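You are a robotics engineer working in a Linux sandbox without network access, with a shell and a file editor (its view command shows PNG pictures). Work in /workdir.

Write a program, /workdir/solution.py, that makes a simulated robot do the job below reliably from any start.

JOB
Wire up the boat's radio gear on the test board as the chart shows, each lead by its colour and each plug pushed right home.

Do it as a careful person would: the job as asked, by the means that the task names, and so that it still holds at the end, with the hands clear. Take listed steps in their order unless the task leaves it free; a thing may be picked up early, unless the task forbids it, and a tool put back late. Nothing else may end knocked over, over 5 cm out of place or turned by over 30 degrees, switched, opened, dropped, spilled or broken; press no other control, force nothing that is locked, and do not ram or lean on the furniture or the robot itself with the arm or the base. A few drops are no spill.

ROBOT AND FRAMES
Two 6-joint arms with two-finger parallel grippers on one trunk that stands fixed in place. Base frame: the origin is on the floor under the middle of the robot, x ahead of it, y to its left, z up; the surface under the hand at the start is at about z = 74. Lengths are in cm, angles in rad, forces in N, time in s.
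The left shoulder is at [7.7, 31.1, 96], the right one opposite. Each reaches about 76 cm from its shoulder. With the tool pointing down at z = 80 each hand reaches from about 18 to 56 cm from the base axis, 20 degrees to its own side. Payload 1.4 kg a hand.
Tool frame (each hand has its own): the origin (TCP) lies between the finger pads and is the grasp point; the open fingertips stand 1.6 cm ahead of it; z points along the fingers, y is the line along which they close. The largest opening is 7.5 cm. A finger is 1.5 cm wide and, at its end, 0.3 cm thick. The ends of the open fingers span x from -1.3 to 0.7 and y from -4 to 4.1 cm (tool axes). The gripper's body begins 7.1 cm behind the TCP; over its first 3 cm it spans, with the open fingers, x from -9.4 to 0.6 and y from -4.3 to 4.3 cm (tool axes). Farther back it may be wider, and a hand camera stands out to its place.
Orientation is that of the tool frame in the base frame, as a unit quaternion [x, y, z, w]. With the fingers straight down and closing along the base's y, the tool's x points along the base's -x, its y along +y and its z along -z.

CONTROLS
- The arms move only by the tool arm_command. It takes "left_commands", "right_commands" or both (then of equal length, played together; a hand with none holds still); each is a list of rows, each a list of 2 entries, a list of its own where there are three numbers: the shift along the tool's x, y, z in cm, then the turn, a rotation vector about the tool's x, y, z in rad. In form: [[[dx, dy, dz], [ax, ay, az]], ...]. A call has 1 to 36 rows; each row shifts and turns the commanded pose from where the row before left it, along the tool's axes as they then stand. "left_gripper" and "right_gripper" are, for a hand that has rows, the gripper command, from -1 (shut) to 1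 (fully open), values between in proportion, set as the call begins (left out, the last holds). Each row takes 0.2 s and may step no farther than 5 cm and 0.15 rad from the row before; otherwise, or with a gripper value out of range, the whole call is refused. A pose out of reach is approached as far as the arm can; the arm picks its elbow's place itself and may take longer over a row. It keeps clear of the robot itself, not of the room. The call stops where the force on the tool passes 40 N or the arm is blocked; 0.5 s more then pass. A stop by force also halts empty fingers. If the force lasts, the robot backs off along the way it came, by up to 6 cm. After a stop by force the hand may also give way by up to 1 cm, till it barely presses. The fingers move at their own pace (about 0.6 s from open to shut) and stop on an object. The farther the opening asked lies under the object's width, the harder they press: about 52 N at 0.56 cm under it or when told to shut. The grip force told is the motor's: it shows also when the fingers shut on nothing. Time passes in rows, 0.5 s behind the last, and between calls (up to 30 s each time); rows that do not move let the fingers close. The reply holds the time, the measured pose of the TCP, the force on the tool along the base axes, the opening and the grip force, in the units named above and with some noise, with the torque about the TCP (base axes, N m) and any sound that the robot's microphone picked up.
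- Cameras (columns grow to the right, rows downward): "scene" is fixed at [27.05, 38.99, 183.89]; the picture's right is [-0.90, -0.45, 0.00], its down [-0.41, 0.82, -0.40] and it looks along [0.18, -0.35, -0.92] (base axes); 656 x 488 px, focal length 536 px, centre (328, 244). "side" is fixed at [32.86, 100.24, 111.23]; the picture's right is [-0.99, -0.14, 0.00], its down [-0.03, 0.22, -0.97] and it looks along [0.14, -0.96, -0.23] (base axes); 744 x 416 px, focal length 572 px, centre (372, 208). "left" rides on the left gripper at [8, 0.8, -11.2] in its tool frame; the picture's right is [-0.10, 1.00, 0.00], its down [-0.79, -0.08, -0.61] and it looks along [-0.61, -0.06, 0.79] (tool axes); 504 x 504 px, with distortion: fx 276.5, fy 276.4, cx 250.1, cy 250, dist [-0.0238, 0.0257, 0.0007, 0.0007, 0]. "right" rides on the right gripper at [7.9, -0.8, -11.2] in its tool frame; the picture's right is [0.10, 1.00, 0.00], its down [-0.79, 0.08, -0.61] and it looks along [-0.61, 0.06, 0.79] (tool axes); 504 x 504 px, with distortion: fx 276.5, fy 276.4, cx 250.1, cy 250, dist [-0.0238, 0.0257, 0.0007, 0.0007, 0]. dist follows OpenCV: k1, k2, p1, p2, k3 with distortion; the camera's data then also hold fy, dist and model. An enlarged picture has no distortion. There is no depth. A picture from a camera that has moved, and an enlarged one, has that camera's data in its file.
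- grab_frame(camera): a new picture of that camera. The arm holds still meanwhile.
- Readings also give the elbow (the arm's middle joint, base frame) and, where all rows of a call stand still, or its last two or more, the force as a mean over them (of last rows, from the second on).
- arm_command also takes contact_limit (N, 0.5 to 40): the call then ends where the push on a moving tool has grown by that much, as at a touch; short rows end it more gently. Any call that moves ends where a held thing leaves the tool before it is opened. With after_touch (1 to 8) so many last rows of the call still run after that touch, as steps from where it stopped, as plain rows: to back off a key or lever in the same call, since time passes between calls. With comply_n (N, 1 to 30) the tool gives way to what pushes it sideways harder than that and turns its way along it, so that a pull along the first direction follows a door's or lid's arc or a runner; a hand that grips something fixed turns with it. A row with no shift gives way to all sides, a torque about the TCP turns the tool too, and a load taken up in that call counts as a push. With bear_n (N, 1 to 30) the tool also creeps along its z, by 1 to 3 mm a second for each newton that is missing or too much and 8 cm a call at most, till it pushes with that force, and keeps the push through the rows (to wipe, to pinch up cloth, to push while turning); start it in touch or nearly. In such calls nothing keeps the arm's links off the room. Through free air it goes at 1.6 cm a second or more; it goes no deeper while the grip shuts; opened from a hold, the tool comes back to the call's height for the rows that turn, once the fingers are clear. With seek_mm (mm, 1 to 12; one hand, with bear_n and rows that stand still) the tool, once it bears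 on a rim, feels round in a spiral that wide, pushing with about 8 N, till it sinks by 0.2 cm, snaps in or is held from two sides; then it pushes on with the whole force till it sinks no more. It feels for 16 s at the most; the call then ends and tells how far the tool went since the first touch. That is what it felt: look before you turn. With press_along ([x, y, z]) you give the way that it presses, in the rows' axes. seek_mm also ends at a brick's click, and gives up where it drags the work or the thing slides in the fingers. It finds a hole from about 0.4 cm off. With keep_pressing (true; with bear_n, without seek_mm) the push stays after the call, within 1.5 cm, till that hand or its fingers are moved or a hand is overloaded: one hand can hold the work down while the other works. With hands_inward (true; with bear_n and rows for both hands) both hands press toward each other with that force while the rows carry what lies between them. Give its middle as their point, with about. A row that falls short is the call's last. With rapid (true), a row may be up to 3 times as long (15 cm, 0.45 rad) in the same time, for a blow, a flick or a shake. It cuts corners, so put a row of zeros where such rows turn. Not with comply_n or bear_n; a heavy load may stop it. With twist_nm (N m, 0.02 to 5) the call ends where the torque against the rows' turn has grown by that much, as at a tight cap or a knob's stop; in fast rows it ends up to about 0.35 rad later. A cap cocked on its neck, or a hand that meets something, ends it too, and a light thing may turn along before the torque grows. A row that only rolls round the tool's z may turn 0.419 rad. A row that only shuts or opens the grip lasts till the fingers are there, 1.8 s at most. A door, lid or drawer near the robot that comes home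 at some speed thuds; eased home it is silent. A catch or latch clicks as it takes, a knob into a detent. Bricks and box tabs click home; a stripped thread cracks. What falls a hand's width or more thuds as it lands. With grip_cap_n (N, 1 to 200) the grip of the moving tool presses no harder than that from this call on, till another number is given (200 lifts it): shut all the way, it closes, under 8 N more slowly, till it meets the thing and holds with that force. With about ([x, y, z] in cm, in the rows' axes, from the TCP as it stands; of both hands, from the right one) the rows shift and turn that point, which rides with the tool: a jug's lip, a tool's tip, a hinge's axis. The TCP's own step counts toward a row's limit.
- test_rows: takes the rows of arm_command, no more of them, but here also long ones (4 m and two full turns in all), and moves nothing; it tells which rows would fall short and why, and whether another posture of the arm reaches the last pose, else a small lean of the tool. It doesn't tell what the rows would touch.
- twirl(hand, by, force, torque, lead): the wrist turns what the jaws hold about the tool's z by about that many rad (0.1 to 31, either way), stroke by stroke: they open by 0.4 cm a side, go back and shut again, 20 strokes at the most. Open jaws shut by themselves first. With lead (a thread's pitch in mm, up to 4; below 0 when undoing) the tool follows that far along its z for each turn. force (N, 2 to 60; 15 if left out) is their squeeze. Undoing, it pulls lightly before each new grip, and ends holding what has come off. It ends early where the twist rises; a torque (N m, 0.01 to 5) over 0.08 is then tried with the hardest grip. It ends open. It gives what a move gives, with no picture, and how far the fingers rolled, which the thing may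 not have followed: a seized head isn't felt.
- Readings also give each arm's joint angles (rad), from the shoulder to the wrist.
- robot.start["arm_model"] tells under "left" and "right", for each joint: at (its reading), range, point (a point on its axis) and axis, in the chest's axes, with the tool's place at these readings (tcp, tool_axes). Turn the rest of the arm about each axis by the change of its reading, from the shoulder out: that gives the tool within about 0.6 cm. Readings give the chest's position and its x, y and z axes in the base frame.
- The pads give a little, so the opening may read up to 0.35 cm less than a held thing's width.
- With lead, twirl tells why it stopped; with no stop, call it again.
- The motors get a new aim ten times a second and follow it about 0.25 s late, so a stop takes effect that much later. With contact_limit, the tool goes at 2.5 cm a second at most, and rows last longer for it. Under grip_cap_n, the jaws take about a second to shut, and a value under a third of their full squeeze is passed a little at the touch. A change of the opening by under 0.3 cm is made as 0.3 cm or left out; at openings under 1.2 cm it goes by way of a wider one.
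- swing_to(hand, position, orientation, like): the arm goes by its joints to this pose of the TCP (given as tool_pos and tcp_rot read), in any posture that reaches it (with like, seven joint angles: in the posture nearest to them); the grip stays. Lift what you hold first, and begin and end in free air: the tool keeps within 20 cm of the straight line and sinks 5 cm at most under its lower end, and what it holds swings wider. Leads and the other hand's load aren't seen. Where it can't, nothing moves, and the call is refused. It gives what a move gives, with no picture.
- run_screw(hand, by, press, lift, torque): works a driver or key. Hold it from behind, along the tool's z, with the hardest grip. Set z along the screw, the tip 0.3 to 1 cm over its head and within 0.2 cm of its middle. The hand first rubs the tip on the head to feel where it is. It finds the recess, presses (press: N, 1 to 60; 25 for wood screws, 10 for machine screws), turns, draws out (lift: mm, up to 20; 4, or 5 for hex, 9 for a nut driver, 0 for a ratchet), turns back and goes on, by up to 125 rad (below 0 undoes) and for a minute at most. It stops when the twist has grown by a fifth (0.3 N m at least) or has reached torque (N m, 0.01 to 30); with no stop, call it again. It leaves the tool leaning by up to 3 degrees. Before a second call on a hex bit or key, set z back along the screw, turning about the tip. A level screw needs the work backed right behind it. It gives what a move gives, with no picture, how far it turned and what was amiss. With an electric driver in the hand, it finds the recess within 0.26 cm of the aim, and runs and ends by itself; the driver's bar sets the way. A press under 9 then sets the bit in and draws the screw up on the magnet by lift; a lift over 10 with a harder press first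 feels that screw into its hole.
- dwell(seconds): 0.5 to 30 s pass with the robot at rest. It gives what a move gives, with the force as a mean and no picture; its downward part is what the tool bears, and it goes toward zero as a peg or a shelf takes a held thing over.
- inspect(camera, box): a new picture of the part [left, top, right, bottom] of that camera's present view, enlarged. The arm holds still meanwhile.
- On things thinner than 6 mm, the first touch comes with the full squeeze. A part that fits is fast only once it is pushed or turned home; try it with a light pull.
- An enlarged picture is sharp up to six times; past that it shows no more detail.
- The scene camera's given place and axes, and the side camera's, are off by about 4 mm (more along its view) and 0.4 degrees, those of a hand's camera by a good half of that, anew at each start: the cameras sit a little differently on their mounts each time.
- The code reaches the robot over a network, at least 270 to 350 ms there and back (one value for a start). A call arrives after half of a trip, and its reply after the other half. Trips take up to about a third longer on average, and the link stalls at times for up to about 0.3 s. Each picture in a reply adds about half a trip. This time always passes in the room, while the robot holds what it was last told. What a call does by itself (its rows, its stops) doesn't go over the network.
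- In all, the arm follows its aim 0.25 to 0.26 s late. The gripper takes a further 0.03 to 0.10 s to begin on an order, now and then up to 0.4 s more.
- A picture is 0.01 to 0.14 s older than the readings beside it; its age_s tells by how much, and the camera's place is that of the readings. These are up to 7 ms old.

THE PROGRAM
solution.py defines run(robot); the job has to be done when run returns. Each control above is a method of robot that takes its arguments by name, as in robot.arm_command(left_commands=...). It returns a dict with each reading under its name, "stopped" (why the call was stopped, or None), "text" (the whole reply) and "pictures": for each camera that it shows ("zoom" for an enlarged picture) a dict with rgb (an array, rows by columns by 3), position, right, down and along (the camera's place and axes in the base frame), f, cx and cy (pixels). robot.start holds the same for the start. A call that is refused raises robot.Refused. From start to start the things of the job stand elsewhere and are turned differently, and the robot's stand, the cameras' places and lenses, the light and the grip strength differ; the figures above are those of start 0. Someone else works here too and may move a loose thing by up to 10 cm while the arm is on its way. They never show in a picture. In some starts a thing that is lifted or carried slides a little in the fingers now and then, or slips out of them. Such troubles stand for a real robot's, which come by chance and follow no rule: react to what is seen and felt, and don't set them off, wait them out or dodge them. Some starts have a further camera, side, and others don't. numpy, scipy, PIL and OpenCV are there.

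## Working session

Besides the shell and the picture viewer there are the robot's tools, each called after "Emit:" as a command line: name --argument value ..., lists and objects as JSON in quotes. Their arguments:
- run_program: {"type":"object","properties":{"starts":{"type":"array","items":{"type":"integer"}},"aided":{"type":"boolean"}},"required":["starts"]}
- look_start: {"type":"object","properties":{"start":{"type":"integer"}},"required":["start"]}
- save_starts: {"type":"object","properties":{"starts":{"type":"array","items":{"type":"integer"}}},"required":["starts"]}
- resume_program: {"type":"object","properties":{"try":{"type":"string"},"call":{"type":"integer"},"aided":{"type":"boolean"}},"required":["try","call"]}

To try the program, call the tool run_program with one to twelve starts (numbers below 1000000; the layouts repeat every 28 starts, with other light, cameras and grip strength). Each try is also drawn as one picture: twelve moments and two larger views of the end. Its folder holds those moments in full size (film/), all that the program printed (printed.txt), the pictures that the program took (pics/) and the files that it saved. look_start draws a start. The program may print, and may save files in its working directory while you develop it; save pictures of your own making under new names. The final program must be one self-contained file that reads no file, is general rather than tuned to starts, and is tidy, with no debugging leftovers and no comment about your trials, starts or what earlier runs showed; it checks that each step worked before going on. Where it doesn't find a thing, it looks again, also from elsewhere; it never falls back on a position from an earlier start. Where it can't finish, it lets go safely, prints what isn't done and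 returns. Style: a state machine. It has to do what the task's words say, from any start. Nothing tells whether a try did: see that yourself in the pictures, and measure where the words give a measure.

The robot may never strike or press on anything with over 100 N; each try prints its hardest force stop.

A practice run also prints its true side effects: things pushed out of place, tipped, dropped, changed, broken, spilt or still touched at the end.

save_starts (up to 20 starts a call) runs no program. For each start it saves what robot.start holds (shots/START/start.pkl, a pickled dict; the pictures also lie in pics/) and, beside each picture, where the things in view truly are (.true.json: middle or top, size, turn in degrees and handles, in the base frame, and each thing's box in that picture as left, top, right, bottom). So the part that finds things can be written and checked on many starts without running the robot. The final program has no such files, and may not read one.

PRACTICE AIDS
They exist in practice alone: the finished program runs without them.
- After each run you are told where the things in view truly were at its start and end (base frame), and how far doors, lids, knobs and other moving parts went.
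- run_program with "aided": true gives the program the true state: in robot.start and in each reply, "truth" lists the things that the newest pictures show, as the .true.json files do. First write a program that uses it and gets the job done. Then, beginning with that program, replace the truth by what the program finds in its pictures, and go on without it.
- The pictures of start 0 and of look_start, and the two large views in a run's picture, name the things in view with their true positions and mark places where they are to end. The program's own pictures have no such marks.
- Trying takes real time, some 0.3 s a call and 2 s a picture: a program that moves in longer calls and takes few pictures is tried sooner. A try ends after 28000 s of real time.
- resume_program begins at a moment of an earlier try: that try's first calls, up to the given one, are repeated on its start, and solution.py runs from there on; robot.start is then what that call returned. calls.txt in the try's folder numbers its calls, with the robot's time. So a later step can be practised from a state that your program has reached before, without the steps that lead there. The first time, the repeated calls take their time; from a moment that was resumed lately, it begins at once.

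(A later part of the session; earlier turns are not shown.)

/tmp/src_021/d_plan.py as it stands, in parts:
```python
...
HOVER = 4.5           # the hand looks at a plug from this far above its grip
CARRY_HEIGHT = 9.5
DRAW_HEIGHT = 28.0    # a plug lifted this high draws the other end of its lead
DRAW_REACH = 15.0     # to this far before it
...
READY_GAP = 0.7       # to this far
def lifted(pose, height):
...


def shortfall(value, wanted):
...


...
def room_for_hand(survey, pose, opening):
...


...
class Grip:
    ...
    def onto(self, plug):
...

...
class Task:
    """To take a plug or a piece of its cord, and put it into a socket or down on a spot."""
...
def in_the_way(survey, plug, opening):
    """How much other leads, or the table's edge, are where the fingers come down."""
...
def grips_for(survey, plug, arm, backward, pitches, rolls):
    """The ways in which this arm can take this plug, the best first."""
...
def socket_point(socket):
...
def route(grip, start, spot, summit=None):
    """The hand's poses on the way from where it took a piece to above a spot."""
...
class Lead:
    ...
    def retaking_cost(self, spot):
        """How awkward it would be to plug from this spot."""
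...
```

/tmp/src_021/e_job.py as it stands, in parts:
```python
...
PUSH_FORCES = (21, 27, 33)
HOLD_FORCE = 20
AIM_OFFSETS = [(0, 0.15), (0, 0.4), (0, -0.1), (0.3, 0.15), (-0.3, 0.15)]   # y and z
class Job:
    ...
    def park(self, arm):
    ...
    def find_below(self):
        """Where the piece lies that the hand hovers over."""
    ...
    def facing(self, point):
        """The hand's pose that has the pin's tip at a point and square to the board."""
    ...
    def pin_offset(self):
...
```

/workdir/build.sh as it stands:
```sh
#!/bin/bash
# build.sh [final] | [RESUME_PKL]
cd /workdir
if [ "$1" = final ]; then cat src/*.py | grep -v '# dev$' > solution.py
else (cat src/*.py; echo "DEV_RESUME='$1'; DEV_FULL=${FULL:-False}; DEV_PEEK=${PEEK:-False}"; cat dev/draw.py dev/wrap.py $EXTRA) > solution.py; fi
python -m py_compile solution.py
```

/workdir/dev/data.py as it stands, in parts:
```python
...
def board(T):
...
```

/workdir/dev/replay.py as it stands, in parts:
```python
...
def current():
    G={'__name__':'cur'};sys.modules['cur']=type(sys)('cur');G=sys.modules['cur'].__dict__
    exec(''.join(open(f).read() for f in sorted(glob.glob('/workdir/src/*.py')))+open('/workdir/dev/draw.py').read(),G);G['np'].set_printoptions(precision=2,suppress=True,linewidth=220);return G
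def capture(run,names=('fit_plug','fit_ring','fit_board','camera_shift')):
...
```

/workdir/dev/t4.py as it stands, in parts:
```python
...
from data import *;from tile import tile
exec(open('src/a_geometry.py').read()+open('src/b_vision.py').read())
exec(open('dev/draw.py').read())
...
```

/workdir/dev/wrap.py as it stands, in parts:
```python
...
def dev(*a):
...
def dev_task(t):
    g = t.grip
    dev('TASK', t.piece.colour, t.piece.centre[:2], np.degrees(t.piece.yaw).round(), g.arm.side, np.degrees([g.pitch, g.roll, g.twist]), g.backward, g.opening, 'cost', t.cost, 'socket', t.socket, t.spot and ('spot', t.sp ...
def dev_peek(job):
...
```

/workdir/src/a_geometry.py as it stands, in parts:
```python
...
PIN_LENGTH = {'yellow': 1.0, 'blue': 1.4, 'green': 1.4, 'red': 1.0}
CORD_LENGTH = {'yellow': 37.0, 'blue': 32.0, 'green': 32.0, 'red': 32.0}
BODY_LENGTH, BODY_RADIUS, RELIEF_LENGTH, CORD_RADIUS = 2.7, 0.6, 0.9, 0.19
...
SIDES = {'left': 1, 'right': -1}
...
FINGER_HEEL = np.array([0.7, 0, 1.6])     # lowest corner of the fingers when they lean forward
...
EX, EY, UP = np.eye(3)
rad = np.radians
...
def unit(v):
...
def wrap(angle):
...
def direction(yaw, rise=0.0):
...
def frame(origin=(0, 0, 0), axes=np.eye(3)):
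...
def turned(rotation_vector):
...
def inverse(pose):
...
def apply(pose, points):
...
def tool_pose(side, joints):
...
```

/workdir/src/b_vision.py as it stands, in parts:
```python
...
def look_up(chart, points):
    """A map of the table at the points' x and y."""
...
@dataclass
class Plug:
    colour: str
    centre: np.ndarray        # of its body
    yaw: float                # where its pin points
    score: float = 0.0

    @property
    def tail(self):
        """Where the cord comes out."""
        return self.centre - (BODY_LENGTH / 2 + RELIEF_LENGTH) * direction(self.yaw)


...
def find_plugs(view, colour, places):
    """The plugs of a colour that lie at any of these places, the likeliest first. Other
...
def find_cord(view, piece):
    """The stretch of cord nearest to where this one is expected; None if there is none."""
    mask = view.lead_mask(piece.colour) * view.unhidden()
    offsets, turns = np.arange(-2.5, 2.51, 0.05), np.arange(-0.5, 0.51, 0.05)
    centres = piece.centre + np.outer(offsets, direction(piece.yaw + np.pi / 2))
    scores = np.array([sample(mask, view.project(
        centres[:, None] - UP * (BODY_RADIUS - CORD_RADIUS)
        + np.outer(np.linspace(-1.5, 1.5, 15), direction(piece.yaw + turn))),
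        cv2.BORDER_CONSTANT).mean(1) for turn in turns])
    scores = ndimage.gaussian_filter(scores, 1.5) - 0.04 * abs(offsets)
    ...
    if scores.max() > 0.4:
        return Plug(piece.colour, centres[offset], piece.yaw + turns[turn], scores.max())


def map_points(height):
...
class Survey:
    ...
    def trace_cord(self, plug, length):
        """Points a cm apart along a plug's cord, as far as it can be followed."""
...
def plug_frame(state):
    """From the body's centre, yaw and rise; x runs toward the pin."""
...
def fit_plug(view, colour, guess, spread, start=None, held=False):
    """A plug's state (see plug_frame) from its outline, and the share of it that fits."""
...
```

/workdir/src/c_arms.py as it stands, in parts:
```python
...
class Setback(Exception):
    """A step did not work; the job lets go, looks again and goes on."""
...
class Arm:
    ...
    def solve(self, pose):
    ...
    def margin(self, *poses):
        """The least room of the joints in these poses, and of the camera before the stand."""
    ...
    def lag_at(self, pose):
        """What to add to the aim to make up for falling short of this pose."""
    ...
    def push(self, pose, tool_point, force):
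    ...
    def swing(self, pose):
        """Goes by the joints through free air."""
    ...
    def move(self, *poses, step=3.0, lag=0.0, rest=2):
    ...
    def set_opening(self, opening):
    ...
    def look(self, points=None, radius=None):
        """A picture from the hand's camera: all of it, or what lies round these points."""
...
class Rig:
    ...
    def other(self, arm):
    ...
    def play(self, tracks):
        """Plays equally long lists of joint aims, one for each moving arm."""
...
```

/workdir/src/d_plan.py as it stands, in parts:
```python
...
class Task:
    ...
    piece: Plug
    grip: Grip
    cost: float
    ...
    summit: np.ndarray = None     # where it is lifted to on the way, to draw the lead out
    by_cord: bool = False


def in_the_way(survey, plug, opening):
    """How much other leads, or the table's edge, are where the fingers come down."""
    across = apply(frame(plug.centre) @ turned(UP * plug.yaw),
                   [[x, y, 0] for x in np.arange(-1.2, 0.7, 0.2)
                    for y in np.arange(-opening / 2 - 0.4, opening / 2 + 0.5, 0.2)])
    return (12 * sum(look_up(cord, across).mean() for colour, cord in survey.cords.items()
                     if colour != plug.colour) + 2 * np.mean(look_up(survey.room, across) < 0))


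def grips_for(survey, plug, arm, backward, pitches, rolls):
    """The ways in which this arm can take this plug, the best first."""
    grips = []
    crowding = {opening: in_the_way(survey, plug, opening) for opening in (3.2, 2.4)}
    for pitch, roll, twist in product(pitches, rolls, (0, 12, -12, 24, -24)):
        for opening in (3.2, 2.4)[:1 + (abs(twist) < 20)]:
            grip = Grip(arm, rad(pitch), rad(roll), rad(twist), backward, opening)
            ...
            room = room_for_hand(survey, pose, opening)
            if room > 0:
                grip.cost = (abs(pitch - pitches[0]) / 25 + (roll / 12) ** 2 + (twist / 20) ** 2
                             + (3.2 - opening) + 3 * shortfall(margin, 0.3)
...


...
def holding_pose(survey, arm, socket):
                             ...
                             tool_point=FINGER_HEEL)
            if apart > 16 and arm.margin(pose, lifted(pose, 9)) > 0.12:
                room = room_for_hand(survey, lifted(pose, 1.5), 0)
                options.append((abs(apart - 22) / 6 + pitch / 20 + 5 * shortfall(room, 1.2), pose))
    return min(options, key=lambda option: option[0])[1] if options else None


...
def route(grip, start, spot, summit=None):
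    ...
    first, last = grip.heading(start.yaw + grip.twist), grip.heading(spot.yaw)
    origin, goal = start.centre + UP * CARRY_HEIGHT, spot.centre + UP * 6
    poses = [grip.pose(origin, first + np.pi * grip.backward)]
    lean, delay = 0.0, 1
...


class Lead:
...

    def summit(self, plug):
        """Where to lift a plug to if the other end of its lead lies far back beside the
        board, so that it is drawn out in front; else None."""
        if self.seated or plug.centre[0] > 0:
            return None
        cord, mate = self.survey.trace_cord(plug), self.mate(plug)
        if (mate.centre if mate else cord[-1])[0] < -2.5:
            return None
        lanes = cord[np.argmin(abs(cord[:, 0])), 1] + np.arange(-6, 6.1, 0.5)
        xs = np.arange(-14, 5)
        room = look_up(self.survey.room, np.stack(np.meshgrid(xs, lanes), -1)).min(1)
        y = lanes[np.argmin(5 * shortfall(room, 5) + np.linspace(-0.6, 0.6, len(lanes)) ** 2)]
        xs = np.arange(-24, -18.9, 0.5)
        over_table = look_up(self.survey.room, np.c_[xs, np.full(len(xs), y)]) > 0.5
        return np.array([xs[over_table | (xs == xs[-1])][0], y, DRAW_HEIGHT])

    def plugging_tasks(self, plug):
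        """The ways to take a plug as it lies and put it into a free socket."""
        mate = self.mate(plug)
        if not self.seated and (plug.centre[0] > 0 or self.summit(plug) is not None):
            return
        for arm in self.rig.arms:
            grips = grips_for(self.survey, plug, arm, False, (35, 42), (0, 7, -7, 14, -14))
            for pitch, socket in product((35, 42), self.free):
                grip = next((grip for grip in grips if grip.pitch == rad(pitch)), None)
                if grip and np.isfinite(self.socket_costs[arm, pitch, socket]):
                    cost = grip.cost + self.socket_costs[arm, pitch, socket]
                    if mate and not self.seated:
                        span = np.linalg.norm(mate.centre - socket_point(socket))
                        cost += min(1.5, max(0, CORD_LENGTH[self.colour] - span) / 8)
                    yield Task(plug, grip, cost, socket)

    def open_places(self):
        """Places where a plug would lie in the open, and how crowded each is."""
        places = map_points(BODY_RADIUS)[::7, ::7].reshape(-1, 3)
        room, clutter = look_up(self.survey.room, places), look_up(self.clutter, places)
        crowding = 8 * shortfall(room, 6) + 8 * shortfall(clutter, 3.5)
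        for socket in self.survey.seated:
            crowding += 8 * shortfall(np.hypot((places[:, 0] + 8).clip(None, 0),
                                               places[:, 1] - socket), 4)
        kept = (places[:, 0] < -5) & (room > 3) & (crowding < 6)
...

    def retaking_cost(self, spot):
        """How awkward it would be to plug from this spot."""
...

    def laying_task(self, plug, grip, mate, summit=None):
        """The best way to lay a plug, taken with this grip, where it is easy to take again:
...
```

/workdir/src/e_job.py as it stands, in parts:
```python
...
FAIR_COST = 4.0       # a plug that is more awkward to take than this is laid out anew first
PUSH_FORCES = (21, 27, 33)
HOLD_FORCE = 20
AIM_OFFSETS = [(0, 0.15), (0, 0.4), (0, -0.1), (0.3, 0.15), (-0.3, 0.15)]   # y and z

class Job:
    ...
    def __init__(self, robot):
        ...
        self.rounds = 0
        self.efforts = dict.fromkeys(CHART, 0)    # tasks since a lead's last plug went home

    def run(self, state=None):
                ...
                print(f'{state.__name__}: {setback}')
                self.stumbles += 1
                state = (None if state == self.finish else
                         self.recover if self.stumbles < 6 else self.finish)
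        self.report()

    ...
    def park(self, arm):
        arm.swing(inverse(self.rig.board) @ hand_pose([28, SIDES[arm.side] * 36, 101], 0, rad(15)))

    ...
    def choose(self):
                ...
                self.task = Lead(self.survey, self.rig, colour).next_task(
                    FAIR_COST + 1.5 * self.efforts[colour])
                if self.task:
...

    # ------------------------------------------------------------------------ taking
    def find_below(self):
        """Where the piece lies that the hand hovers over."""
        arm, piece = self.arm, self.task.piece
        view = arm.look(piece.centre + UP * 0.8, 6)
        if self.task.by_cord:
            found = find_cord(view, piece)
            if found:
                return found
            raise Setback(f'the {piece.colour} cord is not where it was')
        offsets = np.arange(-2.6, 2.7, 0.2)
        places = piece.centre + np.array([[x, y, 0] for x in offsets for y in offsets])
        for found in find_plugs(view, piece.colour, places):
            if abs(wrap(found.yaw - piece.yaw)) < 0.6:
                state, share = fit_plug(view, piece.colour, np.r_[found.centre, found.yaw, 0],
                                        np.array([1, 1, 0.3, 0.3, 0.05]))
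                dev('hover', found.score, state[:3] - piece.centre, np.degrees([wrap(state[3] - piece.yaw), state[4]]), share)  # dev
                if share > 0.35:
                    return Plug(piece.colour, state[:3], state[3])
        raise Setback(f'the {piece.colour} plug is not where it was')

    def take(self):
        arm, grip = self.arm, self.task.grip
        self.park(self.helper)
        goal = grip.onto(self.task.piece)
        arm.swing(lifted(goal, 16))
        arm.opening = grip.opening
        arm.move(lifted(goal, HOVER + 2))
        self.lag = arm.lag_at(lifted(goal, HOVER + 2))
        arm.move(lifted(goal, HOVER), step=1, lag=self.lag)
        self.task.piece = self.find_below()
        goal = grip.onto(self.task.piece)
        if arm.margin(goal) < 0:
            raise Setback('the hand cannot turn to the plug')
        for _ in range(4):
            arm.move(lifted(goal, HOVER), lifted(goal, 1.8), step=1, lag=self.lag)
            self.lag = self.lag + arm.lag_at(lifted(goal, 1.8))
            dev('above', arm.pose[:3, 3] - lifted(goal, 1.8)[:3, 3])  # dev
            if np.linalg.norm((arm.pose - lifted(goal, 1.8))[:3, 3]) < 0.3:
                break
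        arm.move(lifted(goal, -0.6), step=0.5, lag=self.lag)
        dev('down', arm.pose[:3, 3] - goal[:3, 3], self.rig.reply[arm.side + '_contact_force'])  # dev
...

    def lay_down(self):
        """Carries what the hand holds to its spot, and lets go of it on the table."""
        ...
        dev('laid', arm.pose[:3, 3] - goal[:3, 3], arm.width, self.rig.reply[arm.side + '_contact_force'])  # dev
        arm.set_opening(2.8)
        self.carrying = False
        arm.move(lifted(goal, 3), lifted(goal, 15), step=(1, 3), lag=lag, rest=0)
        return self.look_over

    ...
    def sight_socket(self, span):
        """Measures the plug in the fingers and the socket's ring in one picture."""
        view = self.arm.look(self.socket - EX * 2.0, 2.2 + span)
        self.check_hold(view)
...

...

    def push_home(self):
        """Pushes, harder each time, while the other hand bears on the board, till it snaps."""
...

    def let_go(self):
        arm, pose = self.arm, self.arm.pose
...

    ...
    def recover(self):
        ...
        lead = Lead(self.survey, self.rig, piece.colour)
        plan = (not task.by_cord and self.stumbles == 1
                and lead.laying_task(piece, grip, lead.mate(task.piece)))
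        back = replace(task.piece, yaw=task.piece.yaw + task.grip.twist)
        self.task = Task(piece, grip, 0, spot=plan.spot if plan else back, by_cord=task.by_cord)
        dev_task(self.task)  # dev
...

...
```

```bash
cd /workdir; python - <<'E'
def sub(f,a,b,n=1):
    s=open(f).read();assert s.count(a)>=1,(f,a);open(f,'w').write(s.replace(a,b,n))
def cut(f,a,b,new):
    s=open(f).read();i=s.index(a);j=s.index(b,i) if b else len(s);open(f,'w').write(s[:i]+new+s[j:])
A,B,C,D,J=['/workdir/src/'+x for x in('a_geometry.py','b_vision.py','c_arms.py','d_plan.py','e_job.py')]
sub(B,"""class Plug:
    colour: str
    centre: np.ndarray        # of its body
    yaw: float                # where its pin points
    score: float = 0.0
""","""class Plug:
    \"\"\"A plug, or a piece of its cord that stands in for it.\"\"\"
    colour: str
    centre: np.ndarray        # of its body
    yaw: float                # where its pin points
    score: float = 0.0
    remainder: float = 0.0    # of a piece of cord: how far ahead of it the plug is
""")
sub(B,"return Plug(piece.colour, centres[offset], piece.yaw + turns[turn], scores.max())","return replace(piece, centre=centres[offset], yaw=piece.yaw + turns[turn])")
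sub(D,"""    by_cord: bool = False
""","""
    def resembles(self, other):
        return (self.grip.arm is other.grip.arm and self.grip.backward == other.grip.backward
                and (self.socket is None) == (other.socket is None)
                and np.linalg.norm(self.piece.centre - other.piece.centre) < 2.5)
""")
cut(D,"def in_the_way","def grips_for",'''def in_the_way(survey, plug, opening):
    """How much other leads, or the table's edge, are where the fingers come down; infinite
    if they would come down round a seated plug or its cord."""
    pose = frame(plug.centre) @ turned(UP * plug.yaw)
    gap = look_up(survey.overhead, apply(pose, np.outer([-2, -1, 0, 1], EX))).min() - opening / 2
    if gap < 1.1:
        return np.inf
    across = apply(pose, [[x, y, 0] for x in np.arange(-1.2, 0.7, 0.2)
                          for y in np.arange(-opening / 2 - 0.4, opening / 2 + 0.5, 0.2)])
    return (12 * sum(look_up(cord, across).mean() for colour, cord in survey.cords.items()
                     if colour != plug.colour)
            + 2 * np.mean(look_up(survey.room, across) < 0) + 8 * shortfall(gap, 2.6))


''')
sub(D,"            if room > 0:\n","            if room > 0 and np.isfinite(crowding[opening]):\n")
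sub(D,"if apart > 16 and","if apart > 14 and")
sub(D,"abs(apart - 22) / 6","abs(apart - 19) / 8")
sub(D,"""    origin, goal = start.centre + UP * CARRY_HEIGHT, spot.centre + UP * 6
""","""    origin = start.centre + UP * CARRY_HEIGHT - min(start.remainder, 4) * direction(start.yaw)
    goal = spot.centre + UP * 6
""")
cut(D,"    def summit(self","    def retaking_cost",'''    def summit(self, plug):
        """Where to lift a plug to if the other end of its lead lies far back, so that it is
        drawn out in front of the board; else None."""
        if self.seated or plug.remainder or plug.centre[0] > -2.5:
            return None
        mate = self.mate(plug)
        cord = [mate.tail] if mate else self.survey.trace_cord(plug, CORD_LENGTH[self.colour])
        if (mate.centre if mate else cord[-1])[0] < -2.5:
            return None
        lanes = min(cord, key=lambda point: abs(point[0]))[1] + np.arange(-6, 6.1, 0.5)
        grid = np.stack(np.meshgrid(np.arange(-14, 5), lanes), -1)
        room = look_up(np.minimum(self.survey.room, self.survey.overhead - 2), grid).min(1)
        y = lanes[np.argmin(5 * shortfall(room, 5) + np.linspace(-0.6, 0.6, len(lanes)) ** 2)]
        xs = np.arange(-24, -20.9, 0.5)
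        over_table = look_up(self.survey.room, np.c_[xs, np.full(len(xs), y)]) > 0.5
        return np.array([xs[over_table | (xs == xs[-1])][0], y, DRAW_HEIGHT])

    def plugging_tasks(self, plug):
        """The ways to take a plug as it lies and put it into a free socket."""
        mate = self.mate(plug)
        if self.summit(plug) is not None:
            return
        for arm in self.rig.arms:
            grips = grips_for(self.survey, plug, arm, False, (35, 42), (0, 7, -7, 14, -14))
            for pitch, socket in product((35, 42), self.free):
                grip = next((grip for grip in grips if grip.pitch == rad(pitch)), None)
                if grip and np.isfinite(self.socket_costs[arm, pitch, socket]):
                    cost = grip.cost + self.socket_costs[arm, pitch, socket]
                    if mate and not self.seated:
                        span = np.linalg.norm(mate.centre - socket_point(socket))
                        cost += min(1.5, max(0, CORD_LENGTH[self.colour] - span) / 8)
                    yield Task(plug, grip, cost, socket)

    def open_places(self):
        """Places where a plug would lie in the open, and how crowded each is."""
        places = map_points(BODY_RADIUS)[::7, ::7].reshape(-1, 3)
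        room = look_up(self.survey.room, places)
        crowding = (8 * shortfall(room, 6) + 8 * shortfall(look_up(self.clutter, places), 3.5)
                    + 12 * shortfall(look_up(self.survey.overhead, places), 6))
        kept = (places[:, 0] < -5) & (room > 3) & (crowding < 6)
        return places[kept], crowding[kept]

''')
cut(D,"    def laying_task(self",None,'''    def spot_costs(self, piece, grip, mate):
        """For plugs that lie at open places (columns) and point in all directions (rows):
        the spots for the piece, and how far each is from what is wanted: in the open, with
        the cord neither taut nor in a heap."""
        places, crowding = self.open_places()
        yaws = rad(np.arange(-180, 180, 12))[:, None]
        turns = grip.heading(yaws) - grip.heading(piece.yaw + grip.twist)
        axes = np.stack([np.cos(yaws), np.sin(yaws), 0 * yaws], -1)
        spots = places - min(piece.remainder, 10) * axes
        costs = (crowding + 0.1 * turns ** 2 + 99 * (look_up(self.survey.room, spots) < 2)
                 + 2 * shortfall(look_up(self.clutter, places + 2 * axes).clip(0), 1.5)
                 + 2 * shortfall(look_up(self.survey.room, places - 7 * axes).clip(0), 2))
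        if not mate:
            return spots, yaws, costs + np.linalg.norm(places - piece.centre, axis=1) / 5
        chords = (spots - 2.25 * axes - mate.tail)[..., :2]
        leaving = wrap(np.arctan2(chords[..., 1], chords[..., 0]) - mate.yaw - np.pi)
        before = wrap(np.arctan2(*(piece.tail - mate.tail)[1::-1]) - mate.yaw - np.pi)
        curl = before + wrap(piece.yaw + grip.twist - before - mate.yaw - np.pi)
        bends = abs(np.array([leaving, curl + turns - leaving]))
        slack = (CORD_LENGTH[self.colour] - piece.remainder - np.linalg.norm(chords, axis=-1)
                 - 4.5 * (bends - np.sin(bends.clip(0, np.pi))).sum(0))
        costs += ((slack - 4) / (9 if self.seated else 5)) ** 2 + 99 * (slack < 2)
        costs += 8 * shortfall(np.linalg.norm((places - mate.centre)[:, :2], axis=1), 9)
        return spots, yaws, costs

    def laying_task(self, piece, grip, mate, summit=None):
        """The best way to lay a piece, taken with this grip, so that its plug is easy to take."""
        spots, yaws, costs = self.spot_costs(piece, grip, mate)
        best = None
        for index in np.argsort(costs, None)[:2500]:
            turn, place = np.unravel_index(index, costs.shape)
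            spot, cost = Plug(self.colour, spots[turn, place], yaws[turn, 0]), costs[turn, place]
            if cost > (best.cost - grip.cost if best else 25):
                break
            pose = grip.pose(spot.centre, spot.yaw)
            if grip.arm.margin(pose) > 0.08:
                plug = replace(spot, centre=spot.centre + min(piece.remainder, 10) * direction(spot.yaw))
                cost += (grip.cost + min(self.retaking_cost(plug), 6 if summit is None else 2.5)
                         + 4 * shortfall(room_for_hand(self.survey, pose, 3.2), 2))
                if (cost < (best.cost if best else np.inf)
                        and grip.arm.margin(*route(grip, piece, spot, summit)) > 0.03):
                    best = Task(piece, grip, cost, spot=spot, summit=summit)
        return best

    def laying_tasks(self, piece, mate):
        """The ways to take a piece from either end and lay it out anew."""
        summit = self.summit(piece)
        if summit is not None:
            mate = Plug(self.colour, (summit + EX * DRAW_REACH) * [1, 1, 0], 0)
        for arm, backward in product(self.rig.arms, (False, True)):
            grips = (grips_for(self.survey, piece, arm, backward, (15,), (0,)) if piece.remainder else
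                     grips_for(self.survey, piece, arm, backward, (20, 10, 35), (0, 7, -7, 14, -14, 21, -21)))
            task = grips and self.laying_task(piece, grips[0], mate, summit)
            if task:
                task.cost += piece.remainder / 2
                yield task

    def cord_pieces(self):
        """Pieces of cord by which a loose plug can be moved, each with the lead's other plug."""
        length = CORD_LENGTH[self.colour]
        for plug in self.plugs:
            cord = self.survey.trace_cord(plug, 15)
            for index in range(2, len(cord) - 2, 2):
                yield self.piece_of(cord[::-1], -1 - index, index + 2.25), self.mate(plug)
        for plug in self.seated + self.plugs if len(self.plugs) < len(self.free) else []:
            cord = self.survey.trace_cord(plug, length)
            for index in range(len(cord) - 3, 11, -2)[:6]:
                yield self.piece_of(cord, index, length - index + 2.25), plug

    def piece_of(self, cord, index, remainder):
        along = cord[index + 2] - cord[index - 2]
        return Plug(self.colour, np.r_[cord[index, :2], BODY_RADIUS], np.arctan2(along[1], along[0]),
                    remainder=remainder)

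    def next_task(self, fair_cost, failures):
        """Plugging if it costs no more than is fair; else laying a plug out anew; else moving
        it by its cord. What has failed before costs more."""
        stages = [
            (task for plug in self.plugs for task in self.plugging_tasks(plug)),
            (task for plug in self.plugs for task in self.laying_tasks(plug, self.mate(plug))),
            (task for piece, mate in self.cord_pieces() for task in self.laying_tasks(piece, mate))]
        best = None
        for stage, least in zip(stages, (0, fair_cost, fair_cost + 2)):
            if best and best.cost <= least:
                break
            for task in stage:
                repeats = sum(task.resembles(failure) for failure in failures)
                task.cost = least + task.cost / (3 if least else 1) + 2 * repeats ** 2
                if repeats < 3 and (best is None or task.cost < best.cost):
                    best = task
        return best

''')
# job
sub(J,"PUSH_FORCES = (21, 27, 33)\nHOLD_FORCE = 20\n","PUSH_FORCES = (15, 18, 21, 24, 27)\nHOLD_FORCE = 22\nMOST_STRAIN = 17.0    # how far the steadying hand may be aimed beyond the board's top\n")
sub(J,"""        self.efforts = dict""","""        self.failures = []        # tasks that met a setback
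        self.efforts = dict""")
sub(J,"""                self.stumbles += 1
""","""                self.stumbles += 1
                if state == self.take:
                    self.failures.append(self.task)
""")
sub(J,"FAIR_COST + 1.5 * self.efforts[colour])","FAIR_COST + 1.5 * self.efforts[colour], self.failures)")
sub(J,"[28, SIDES[arm.side] * 36, 101]","[28, SIDES[arm.side] * 34, 101]")
cut(J,"    def find_below","    def lay_down",'''    def find_below(self):
        """Where the piece lies that the hand hovers over; its height may be misjudged too."""
        piece = self.task.piece
        view = self.arm.look([piece.centre + UP * 0.8], 6)
        if piece.remainder:
            found = find_cord(view, piece)
            if found:
                return found
            raise Setback(f'the {piece.colour} cord is not where it was')
        offsets, fits = np.arange(-3, 3.1, 0.2), []
        for height in (0, 1.2, -1.2, 2.4):
            places = piece.centre + np.array([[x, y, height] for x in offsets for y in offsets])
            for found in find_plugs(view, piece.colour, places)[:2]:
                state, share = fit_plug(view, piece.colour, np.r_[found.centre, found.yaw, 0],
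                                        np.array([1, 1, 0.5, 0.3, 0.05]))
                if abs(wrap(state[3] - piece.yaw)) < 0.7:
                    fits.append((share, state))
            if fits and max(share for share, _ in fits) > 0.7:
                break
        share, state = max(fits, key=lambda fit: fit[0], default=(0, None))
        dev('hover', share, share and state[:3] - piece.centre, share and np.degrees([wrap(state[3] - piece.yaw), state[4]]))  # dev
        if share < 0.35:
            raise Setback(f'the {piece.colour} plug is not where it was')
        return Plug(piece.colour, state[:3], state[3])

    def take(self):
        arm, grip = self.arm, self.task.grip
        self.park(self.helper)
        goal = grip.onto(self.task.piece)
        arm.swing(lifted(goal, 16))
        arm.opening = grip.opening
        arm.move(lifted(goal, HOVER + 2))
        self.lag = arm.lag_at(lifted(goal, HOVER + 2))
        arm.move(lifted(goal, HOVER), step=1, lag=self.lag)
        self.task.piece = self.find_below()
        goal = grip.onto(self.task.piece)
        if arm.margin(goal) < 0:
            raise Setback('the hand cannot turn to the plug')
        for run in range(4):
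            arm.move(lifted(goal, HOVER), lifted(goal, 1.8), step=1, lag=self.lag)
            self.lag = self.lag + arm.lag_at(lifted(goal, 1.8))
            error = np.linalg.norm((arm.pose - lifted(goal, 1.8))[:3, 3])
            dev('above', arm.pose[:3, 3] - lifted(goal, 1.8)[:3, 3])  # dev
            if error < 0.3 + 0.05 * run:
                break
        if error > 1:
            raise Setback('the hand does not get to the plug')
        depth = 1.6 if self.task.piece.remainder else 0.6
        arm.move(lifted(goal, -depth), lifted(goal, -depth), lifted(goal, 0.4 - depth), step=0.5, lag=self.lag)
        dev('down', arm.pose[:3, 3] - goal[:3, 3], self.rig.reply[arm.side + '_contact_force'])  # dev
        try:
            arm.set_opening(0)
        except Stop:
            arm.set_opening(0)
        dev('shut', arm.pose[:3, 3] - goal[:3, 3], arm.width)  # dev
        self.carrying = True
        arm.move(lifted(goal, 4), step=1.5, lag=self.lag)
        least, most = (0.1, 0.7) if self.task.piece.remainder else (0.85, 1.6)
        if not least < arm.width < most:
            raise Setback(f'the fingers have not got it (opening {arm.width} cm)')
        if self.task.spot:
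            return self.lay_down
        self.hold = inverse(grip.pose(np.zeros(3), 0))
        if not self.check_hold():
            raise Setback('the plug does not show between the fingers')
        return self.carry

    @property
    def held_ends(self):
        """Where the two ends of the held plug are."""
        return apply(self.arm.pose @ self.hold, [-1.6 * EX, 2.2 * EX])

    def check_hold(self, view=None):
        """Measures how the plug sits in the fingers, and whether it can be plugged so.
        False if the picture does not tell."""
        arm, grip = self.arm, self.task.grip
        if not 0.85 < arm.width < 1.3:
            raise Setback(f'the fingers do not hold the plug alone (opening {arm.width} cm)')
        view = view or arm.look(self.held_ends, 1.2)
        pose, view.tool = view.tool, grip.pose(np.zeros(3), 0)
        last = view.tool @ self.hold
        start = np.r_[last[:3, 3], np.arctan2(last[1, 0], last[0, 0]), np.arcsin(last[2, 0])]
        state, share = fit_plug(view, self.task.piece.colour, np.zeros(5),
                                np.array([0.5, 0.15, 0.08, 0.08, 0.15]), start, held=True)
        dev('hold', state[:3], np.degrees(state[3:]), share, arm.width)  # dev
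        hold, view.tool = inverse(view.tool) @ plug_frame(state), pose
        if share < 0.35:
            return False
        if not (-0.65 < state[0] < 1.0 and -0.15 < state[4] < 0.33):
            raise Setback('the plug sits badly in the fingers')
        self.hold = hold
        return True

''')
sub(J,"""        arm.set_opening(2.8)
        self.carrying = False
""","""        if np.linalg.norm((arm.pose - goal)[:3, 3]) > 4:
            raise Setback('the hand does not get to the spot')
        arm.set_opening(2.8)
        self.carrying = False
""")
sub(J,"view = self.arm.look(self.socket - EX * 2.0, 2.2 + span)","view = self.arm.look([*self.held_ends, self.socket - UP * span, self.socket + UP * span], 1.2 + span / 2)")
cut(J,"    def push_home","    def let_go",'''    def bearing(self):
        """What to add to the steadying hand's aim so that it bears on the board."""
        helper, heading = self.helper, unit(self.holding[:3, 2] * [1, 1, 0])
        press = helper.push(self.holding, FINGER_HEEL, HOLD_FORCE * (-UP - 0.2 * heading - 0.1 * EX))
        strain = tool_pose(helper.side, helper.aim + press) - tool_pose(helper.side, helper.aim)
        return press * min(1, MOST_STRAIN / np.linalg.norm(strain[:3, 3]))

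    def push_home(self):
        """Pushes, harder each time, while the other hand bears on the board, till it snaps.
        The hand rocks about the pin meanwhile, so that the pin does not jam."""
        arm, helper, colour = self.arm, self.helper, self.task.piece.colour
        tip = self.target + EX * 0.6
        goal = self.facing(tip)
        arm.move(goal, step=0.25, lag=arm.aim - arm.solve(self.facing(self.target - EX * READY_GAP)), rest=0)
        inside, steadying, press, rows = arm.aim, helper.aim, self.bearing(), np.arange(33)
        rocking = np.array([arm.solve(frame(tip) @ turned(rad([0, -3 - 3.5 * np.sin(phase), 2 * np.cos(phase)]))
                                      @ frame(-tip) @ goal) for phase in (rows - 8) * np.pi / 4]) - arm.solve(goal)
        for force in PUSH_FORCES:
            self.rig.heard = ''
            pushes = (rocking + arm.push(goal, self.pin, (EX - 0.1 * UP) * force)) \\
                * np.interp(rows, (0, 4, 11, 25, 32), (0, 0.2, 1, 1, 0))[:, None]
            presses = np.outer(np.interp(rows, (0, 7, 26, 32), (0, 1, 1, 0)), press)
            try:
                self.rig.play({arm: list(inside + pushes), helper: list(steadying + presses)})
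            except Stop:
                self.rig.play({arm: [inside], helper: [steadying]})
            dev('push', force, self.pin_offset(), self.rig.heard, apply(helper.pose, FINGER_HEEL) - apply(self.holding, FINGER_HEEL))  # dev
            if 'snap' in self.rig.heard or 'click' in self.rig.heard:
                self.seated[self.task.socket], self.efforts[colour] = colour, 0
                return self.let_go
            depth = self.pin_offset()[0]
            if depth > PIN_LENGTH[colour] + 0.8:
                raise Setback('the board gives way')
            if depth < 0.35:
                break
        self.misses += 1
        if self.misses == len(AIM_OFFSETS):
            raise Setback(f'the {colour} plug does not go home')
        return self.approach

''')
sub(J,"""        plan = (not task.by_cord and self.stumbles == 1""","""        plan = (not task.piece.remainder and self.stumbles == 1""")
sub(J,", by_cord=task.by_cord)",")")
sub('/workdir/dev/wrap.py',"t.summit, t.by_cord)","t.summit, t.piece.remainder or None)")
E
cat dev/plan1.py; sed -n '/^180 TASK/,/^205/p' runs/021_start14/dev.txt | head -40 | cut -c1-110
```

```text
"""plan on the surveys stored in the first exploratory runs"""
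import sys,time,types;sys.path.insert(0,'/workdir/dev')
from replay import *
from data import *
G=current();G['dev']=lambda *a:None;globals().update({k:v for k,v in G.items() if not k.startswith('__')})
def rd(r,h): return frame(r[h+'_tool_pos'],Rotation.from_quat(r[h+'_tcp_rot']).as_matrix())
def cam(p): return frame(p['position'],np.stack([p['right'],p['down'],p['along']],1))
def show(t):
    if not t: return None
    g=t.grip;return '%s %s %.0f %s %s back=%d op %.1f cost %.1f sock %s'%(t.piece.colour,t.piece.centre[:2],np.degrees(t.piece.yaw),g.arm.side,np.degrees([g.pitch,g.roll,g.twist]),g.backward,g.opening,t.cost,t.socket)+(' spot %s %.0f summit %s'%(t.spot.centre[:2],np.degrees(t.spot.yaw),t.summit) if t.spot else '')
ims=[]
for d in RUNS[:6]:
    V,T=views(d);S=load(d)[0][2];vs=[]
    for i,h,pic,r in V[:3]:
        tool=rd(r,h);mount=inverse(rd(S,h))@cam(S['pictures'][h]);B0=on_table(49,-5,0)
        v=View(pic,mount,inverse(B0)@tool,r[h+'_grip_width'],table_shade(pic['rgb']))
        search_board(v,16,.3);s=fit_board(v,v.tool,3);vs.append(v)
    sv=Survey(vs,{});print(d,board(T),[(p.colour[0],round(p.score,2)) for p in sv.plugs]);im=draw_survey(sv)
    rig=Rig(types.SimpleNamespace(start=S));rig.board=on_table(*board(T))
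    P=lambda p:tuple(int(a) for a in (539-(p[1]-MAP_ORIGIN[1])/CELL,279-(p[0]-MAP_ORIGIN[0])/CELL))
    for c in CHART:
        t0=time.time();L=Lead(sv,rig,c);t=L.next_task(4);print('  ',show(t),'%.1fs'%(time.time()-t0))
        if L.plugs:
            for q in sv.trace_cord(min(L.plugs,key=lambda p:p.centre[0])): cv2.circle(im,P(q),1,(255,255,255),-1)
        if t and t.spot: cv2.arrowedLine(im,P(t.spot.tail),P(t.spot.centre+2.5*direction(t.spot.yaw)),(0,160,0) if c=='green' else (200,0,0),2,tipLength=.3)
    ims.append(im)
from PIL import Image
Image.fromarray(np.vstack([np.hstack(ims[i:i+3]) for i in(0,3)])).save('/workdir/v/t.png')
180 TASK blue [-7.2  9.2] 30.00 left [35.  0.  0.] False 3.20 cost 0.21 socket 12.00 None None False
180 == take real 445 t 351.90
185 camera shift None
185 hover 1.30 [-0.59  0.61 -0.16] [-0.76 -0.11] 0.87
186 above [ 0.11 -0.34  0.09]
187 above [ 0.14  0.06 -0.01]
188 down [-0.05  0.16 -0.44] [-2.2, -0.1, 3.9]
189 shut [ 0.16  0.02 -0.43] 1.06
191 hold [0.44 0.03 0.04] [-0.12  5.84] 0.64 1.06
191 == carry real 463 t 371.80
192 == sight_board real 469 t 375.50
193 gate 0.59 [-0.03 -0.21 -0.22] [ 0.87 -1.47  0.49]
194 hold [ 0.45 -0.04  0.05] [0.06 6.12] 0.64 1.06
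194 == steady_board real 471 t 375.50
197 holder [ 0.16  0.13 -0.61] [  1.8 -10.3   6.8]
197 == approach real 478 t 382.60
198 first [-2.8   0.27  0.67]
199 hold [0.47 0.01 0.05] [0.23 6.35] 0.60 1.06
199 ring [-0.01 -0.09 -0.46] 0.65
199 == line_up real 483 t 385.50
201 hold [ 0.44 -0.01  0.05] [0.24 6.02] 0.62 1.06
201 ring [-0.   -0.16 -0.6 ] 0.31
201 run [-0.31 -0.15  0.31]
202 run [-0.77  0.06 -0.21]
203 run [-0.66  0.01  0.03]
203 == push_home real 499 t 396.10
204 push 21 [ 0.24 -0.15  0.22]  [-0.    0.02 -1.  ]
205 STOPPED arm_command stopped in row 21 (left hand): the arm was blocked; the commanded pose is now the meas
```

```bash
cd /workdir && ./build.sh && python -m py_compile solution.py && wc -l src/*.py
```

```text
  184 src/a_geometry.py
  579 src/b_vision.py
  171 src/c_arms.py
  319 src/d_plan.py
  411 src/e_job.py
 1664 total
```

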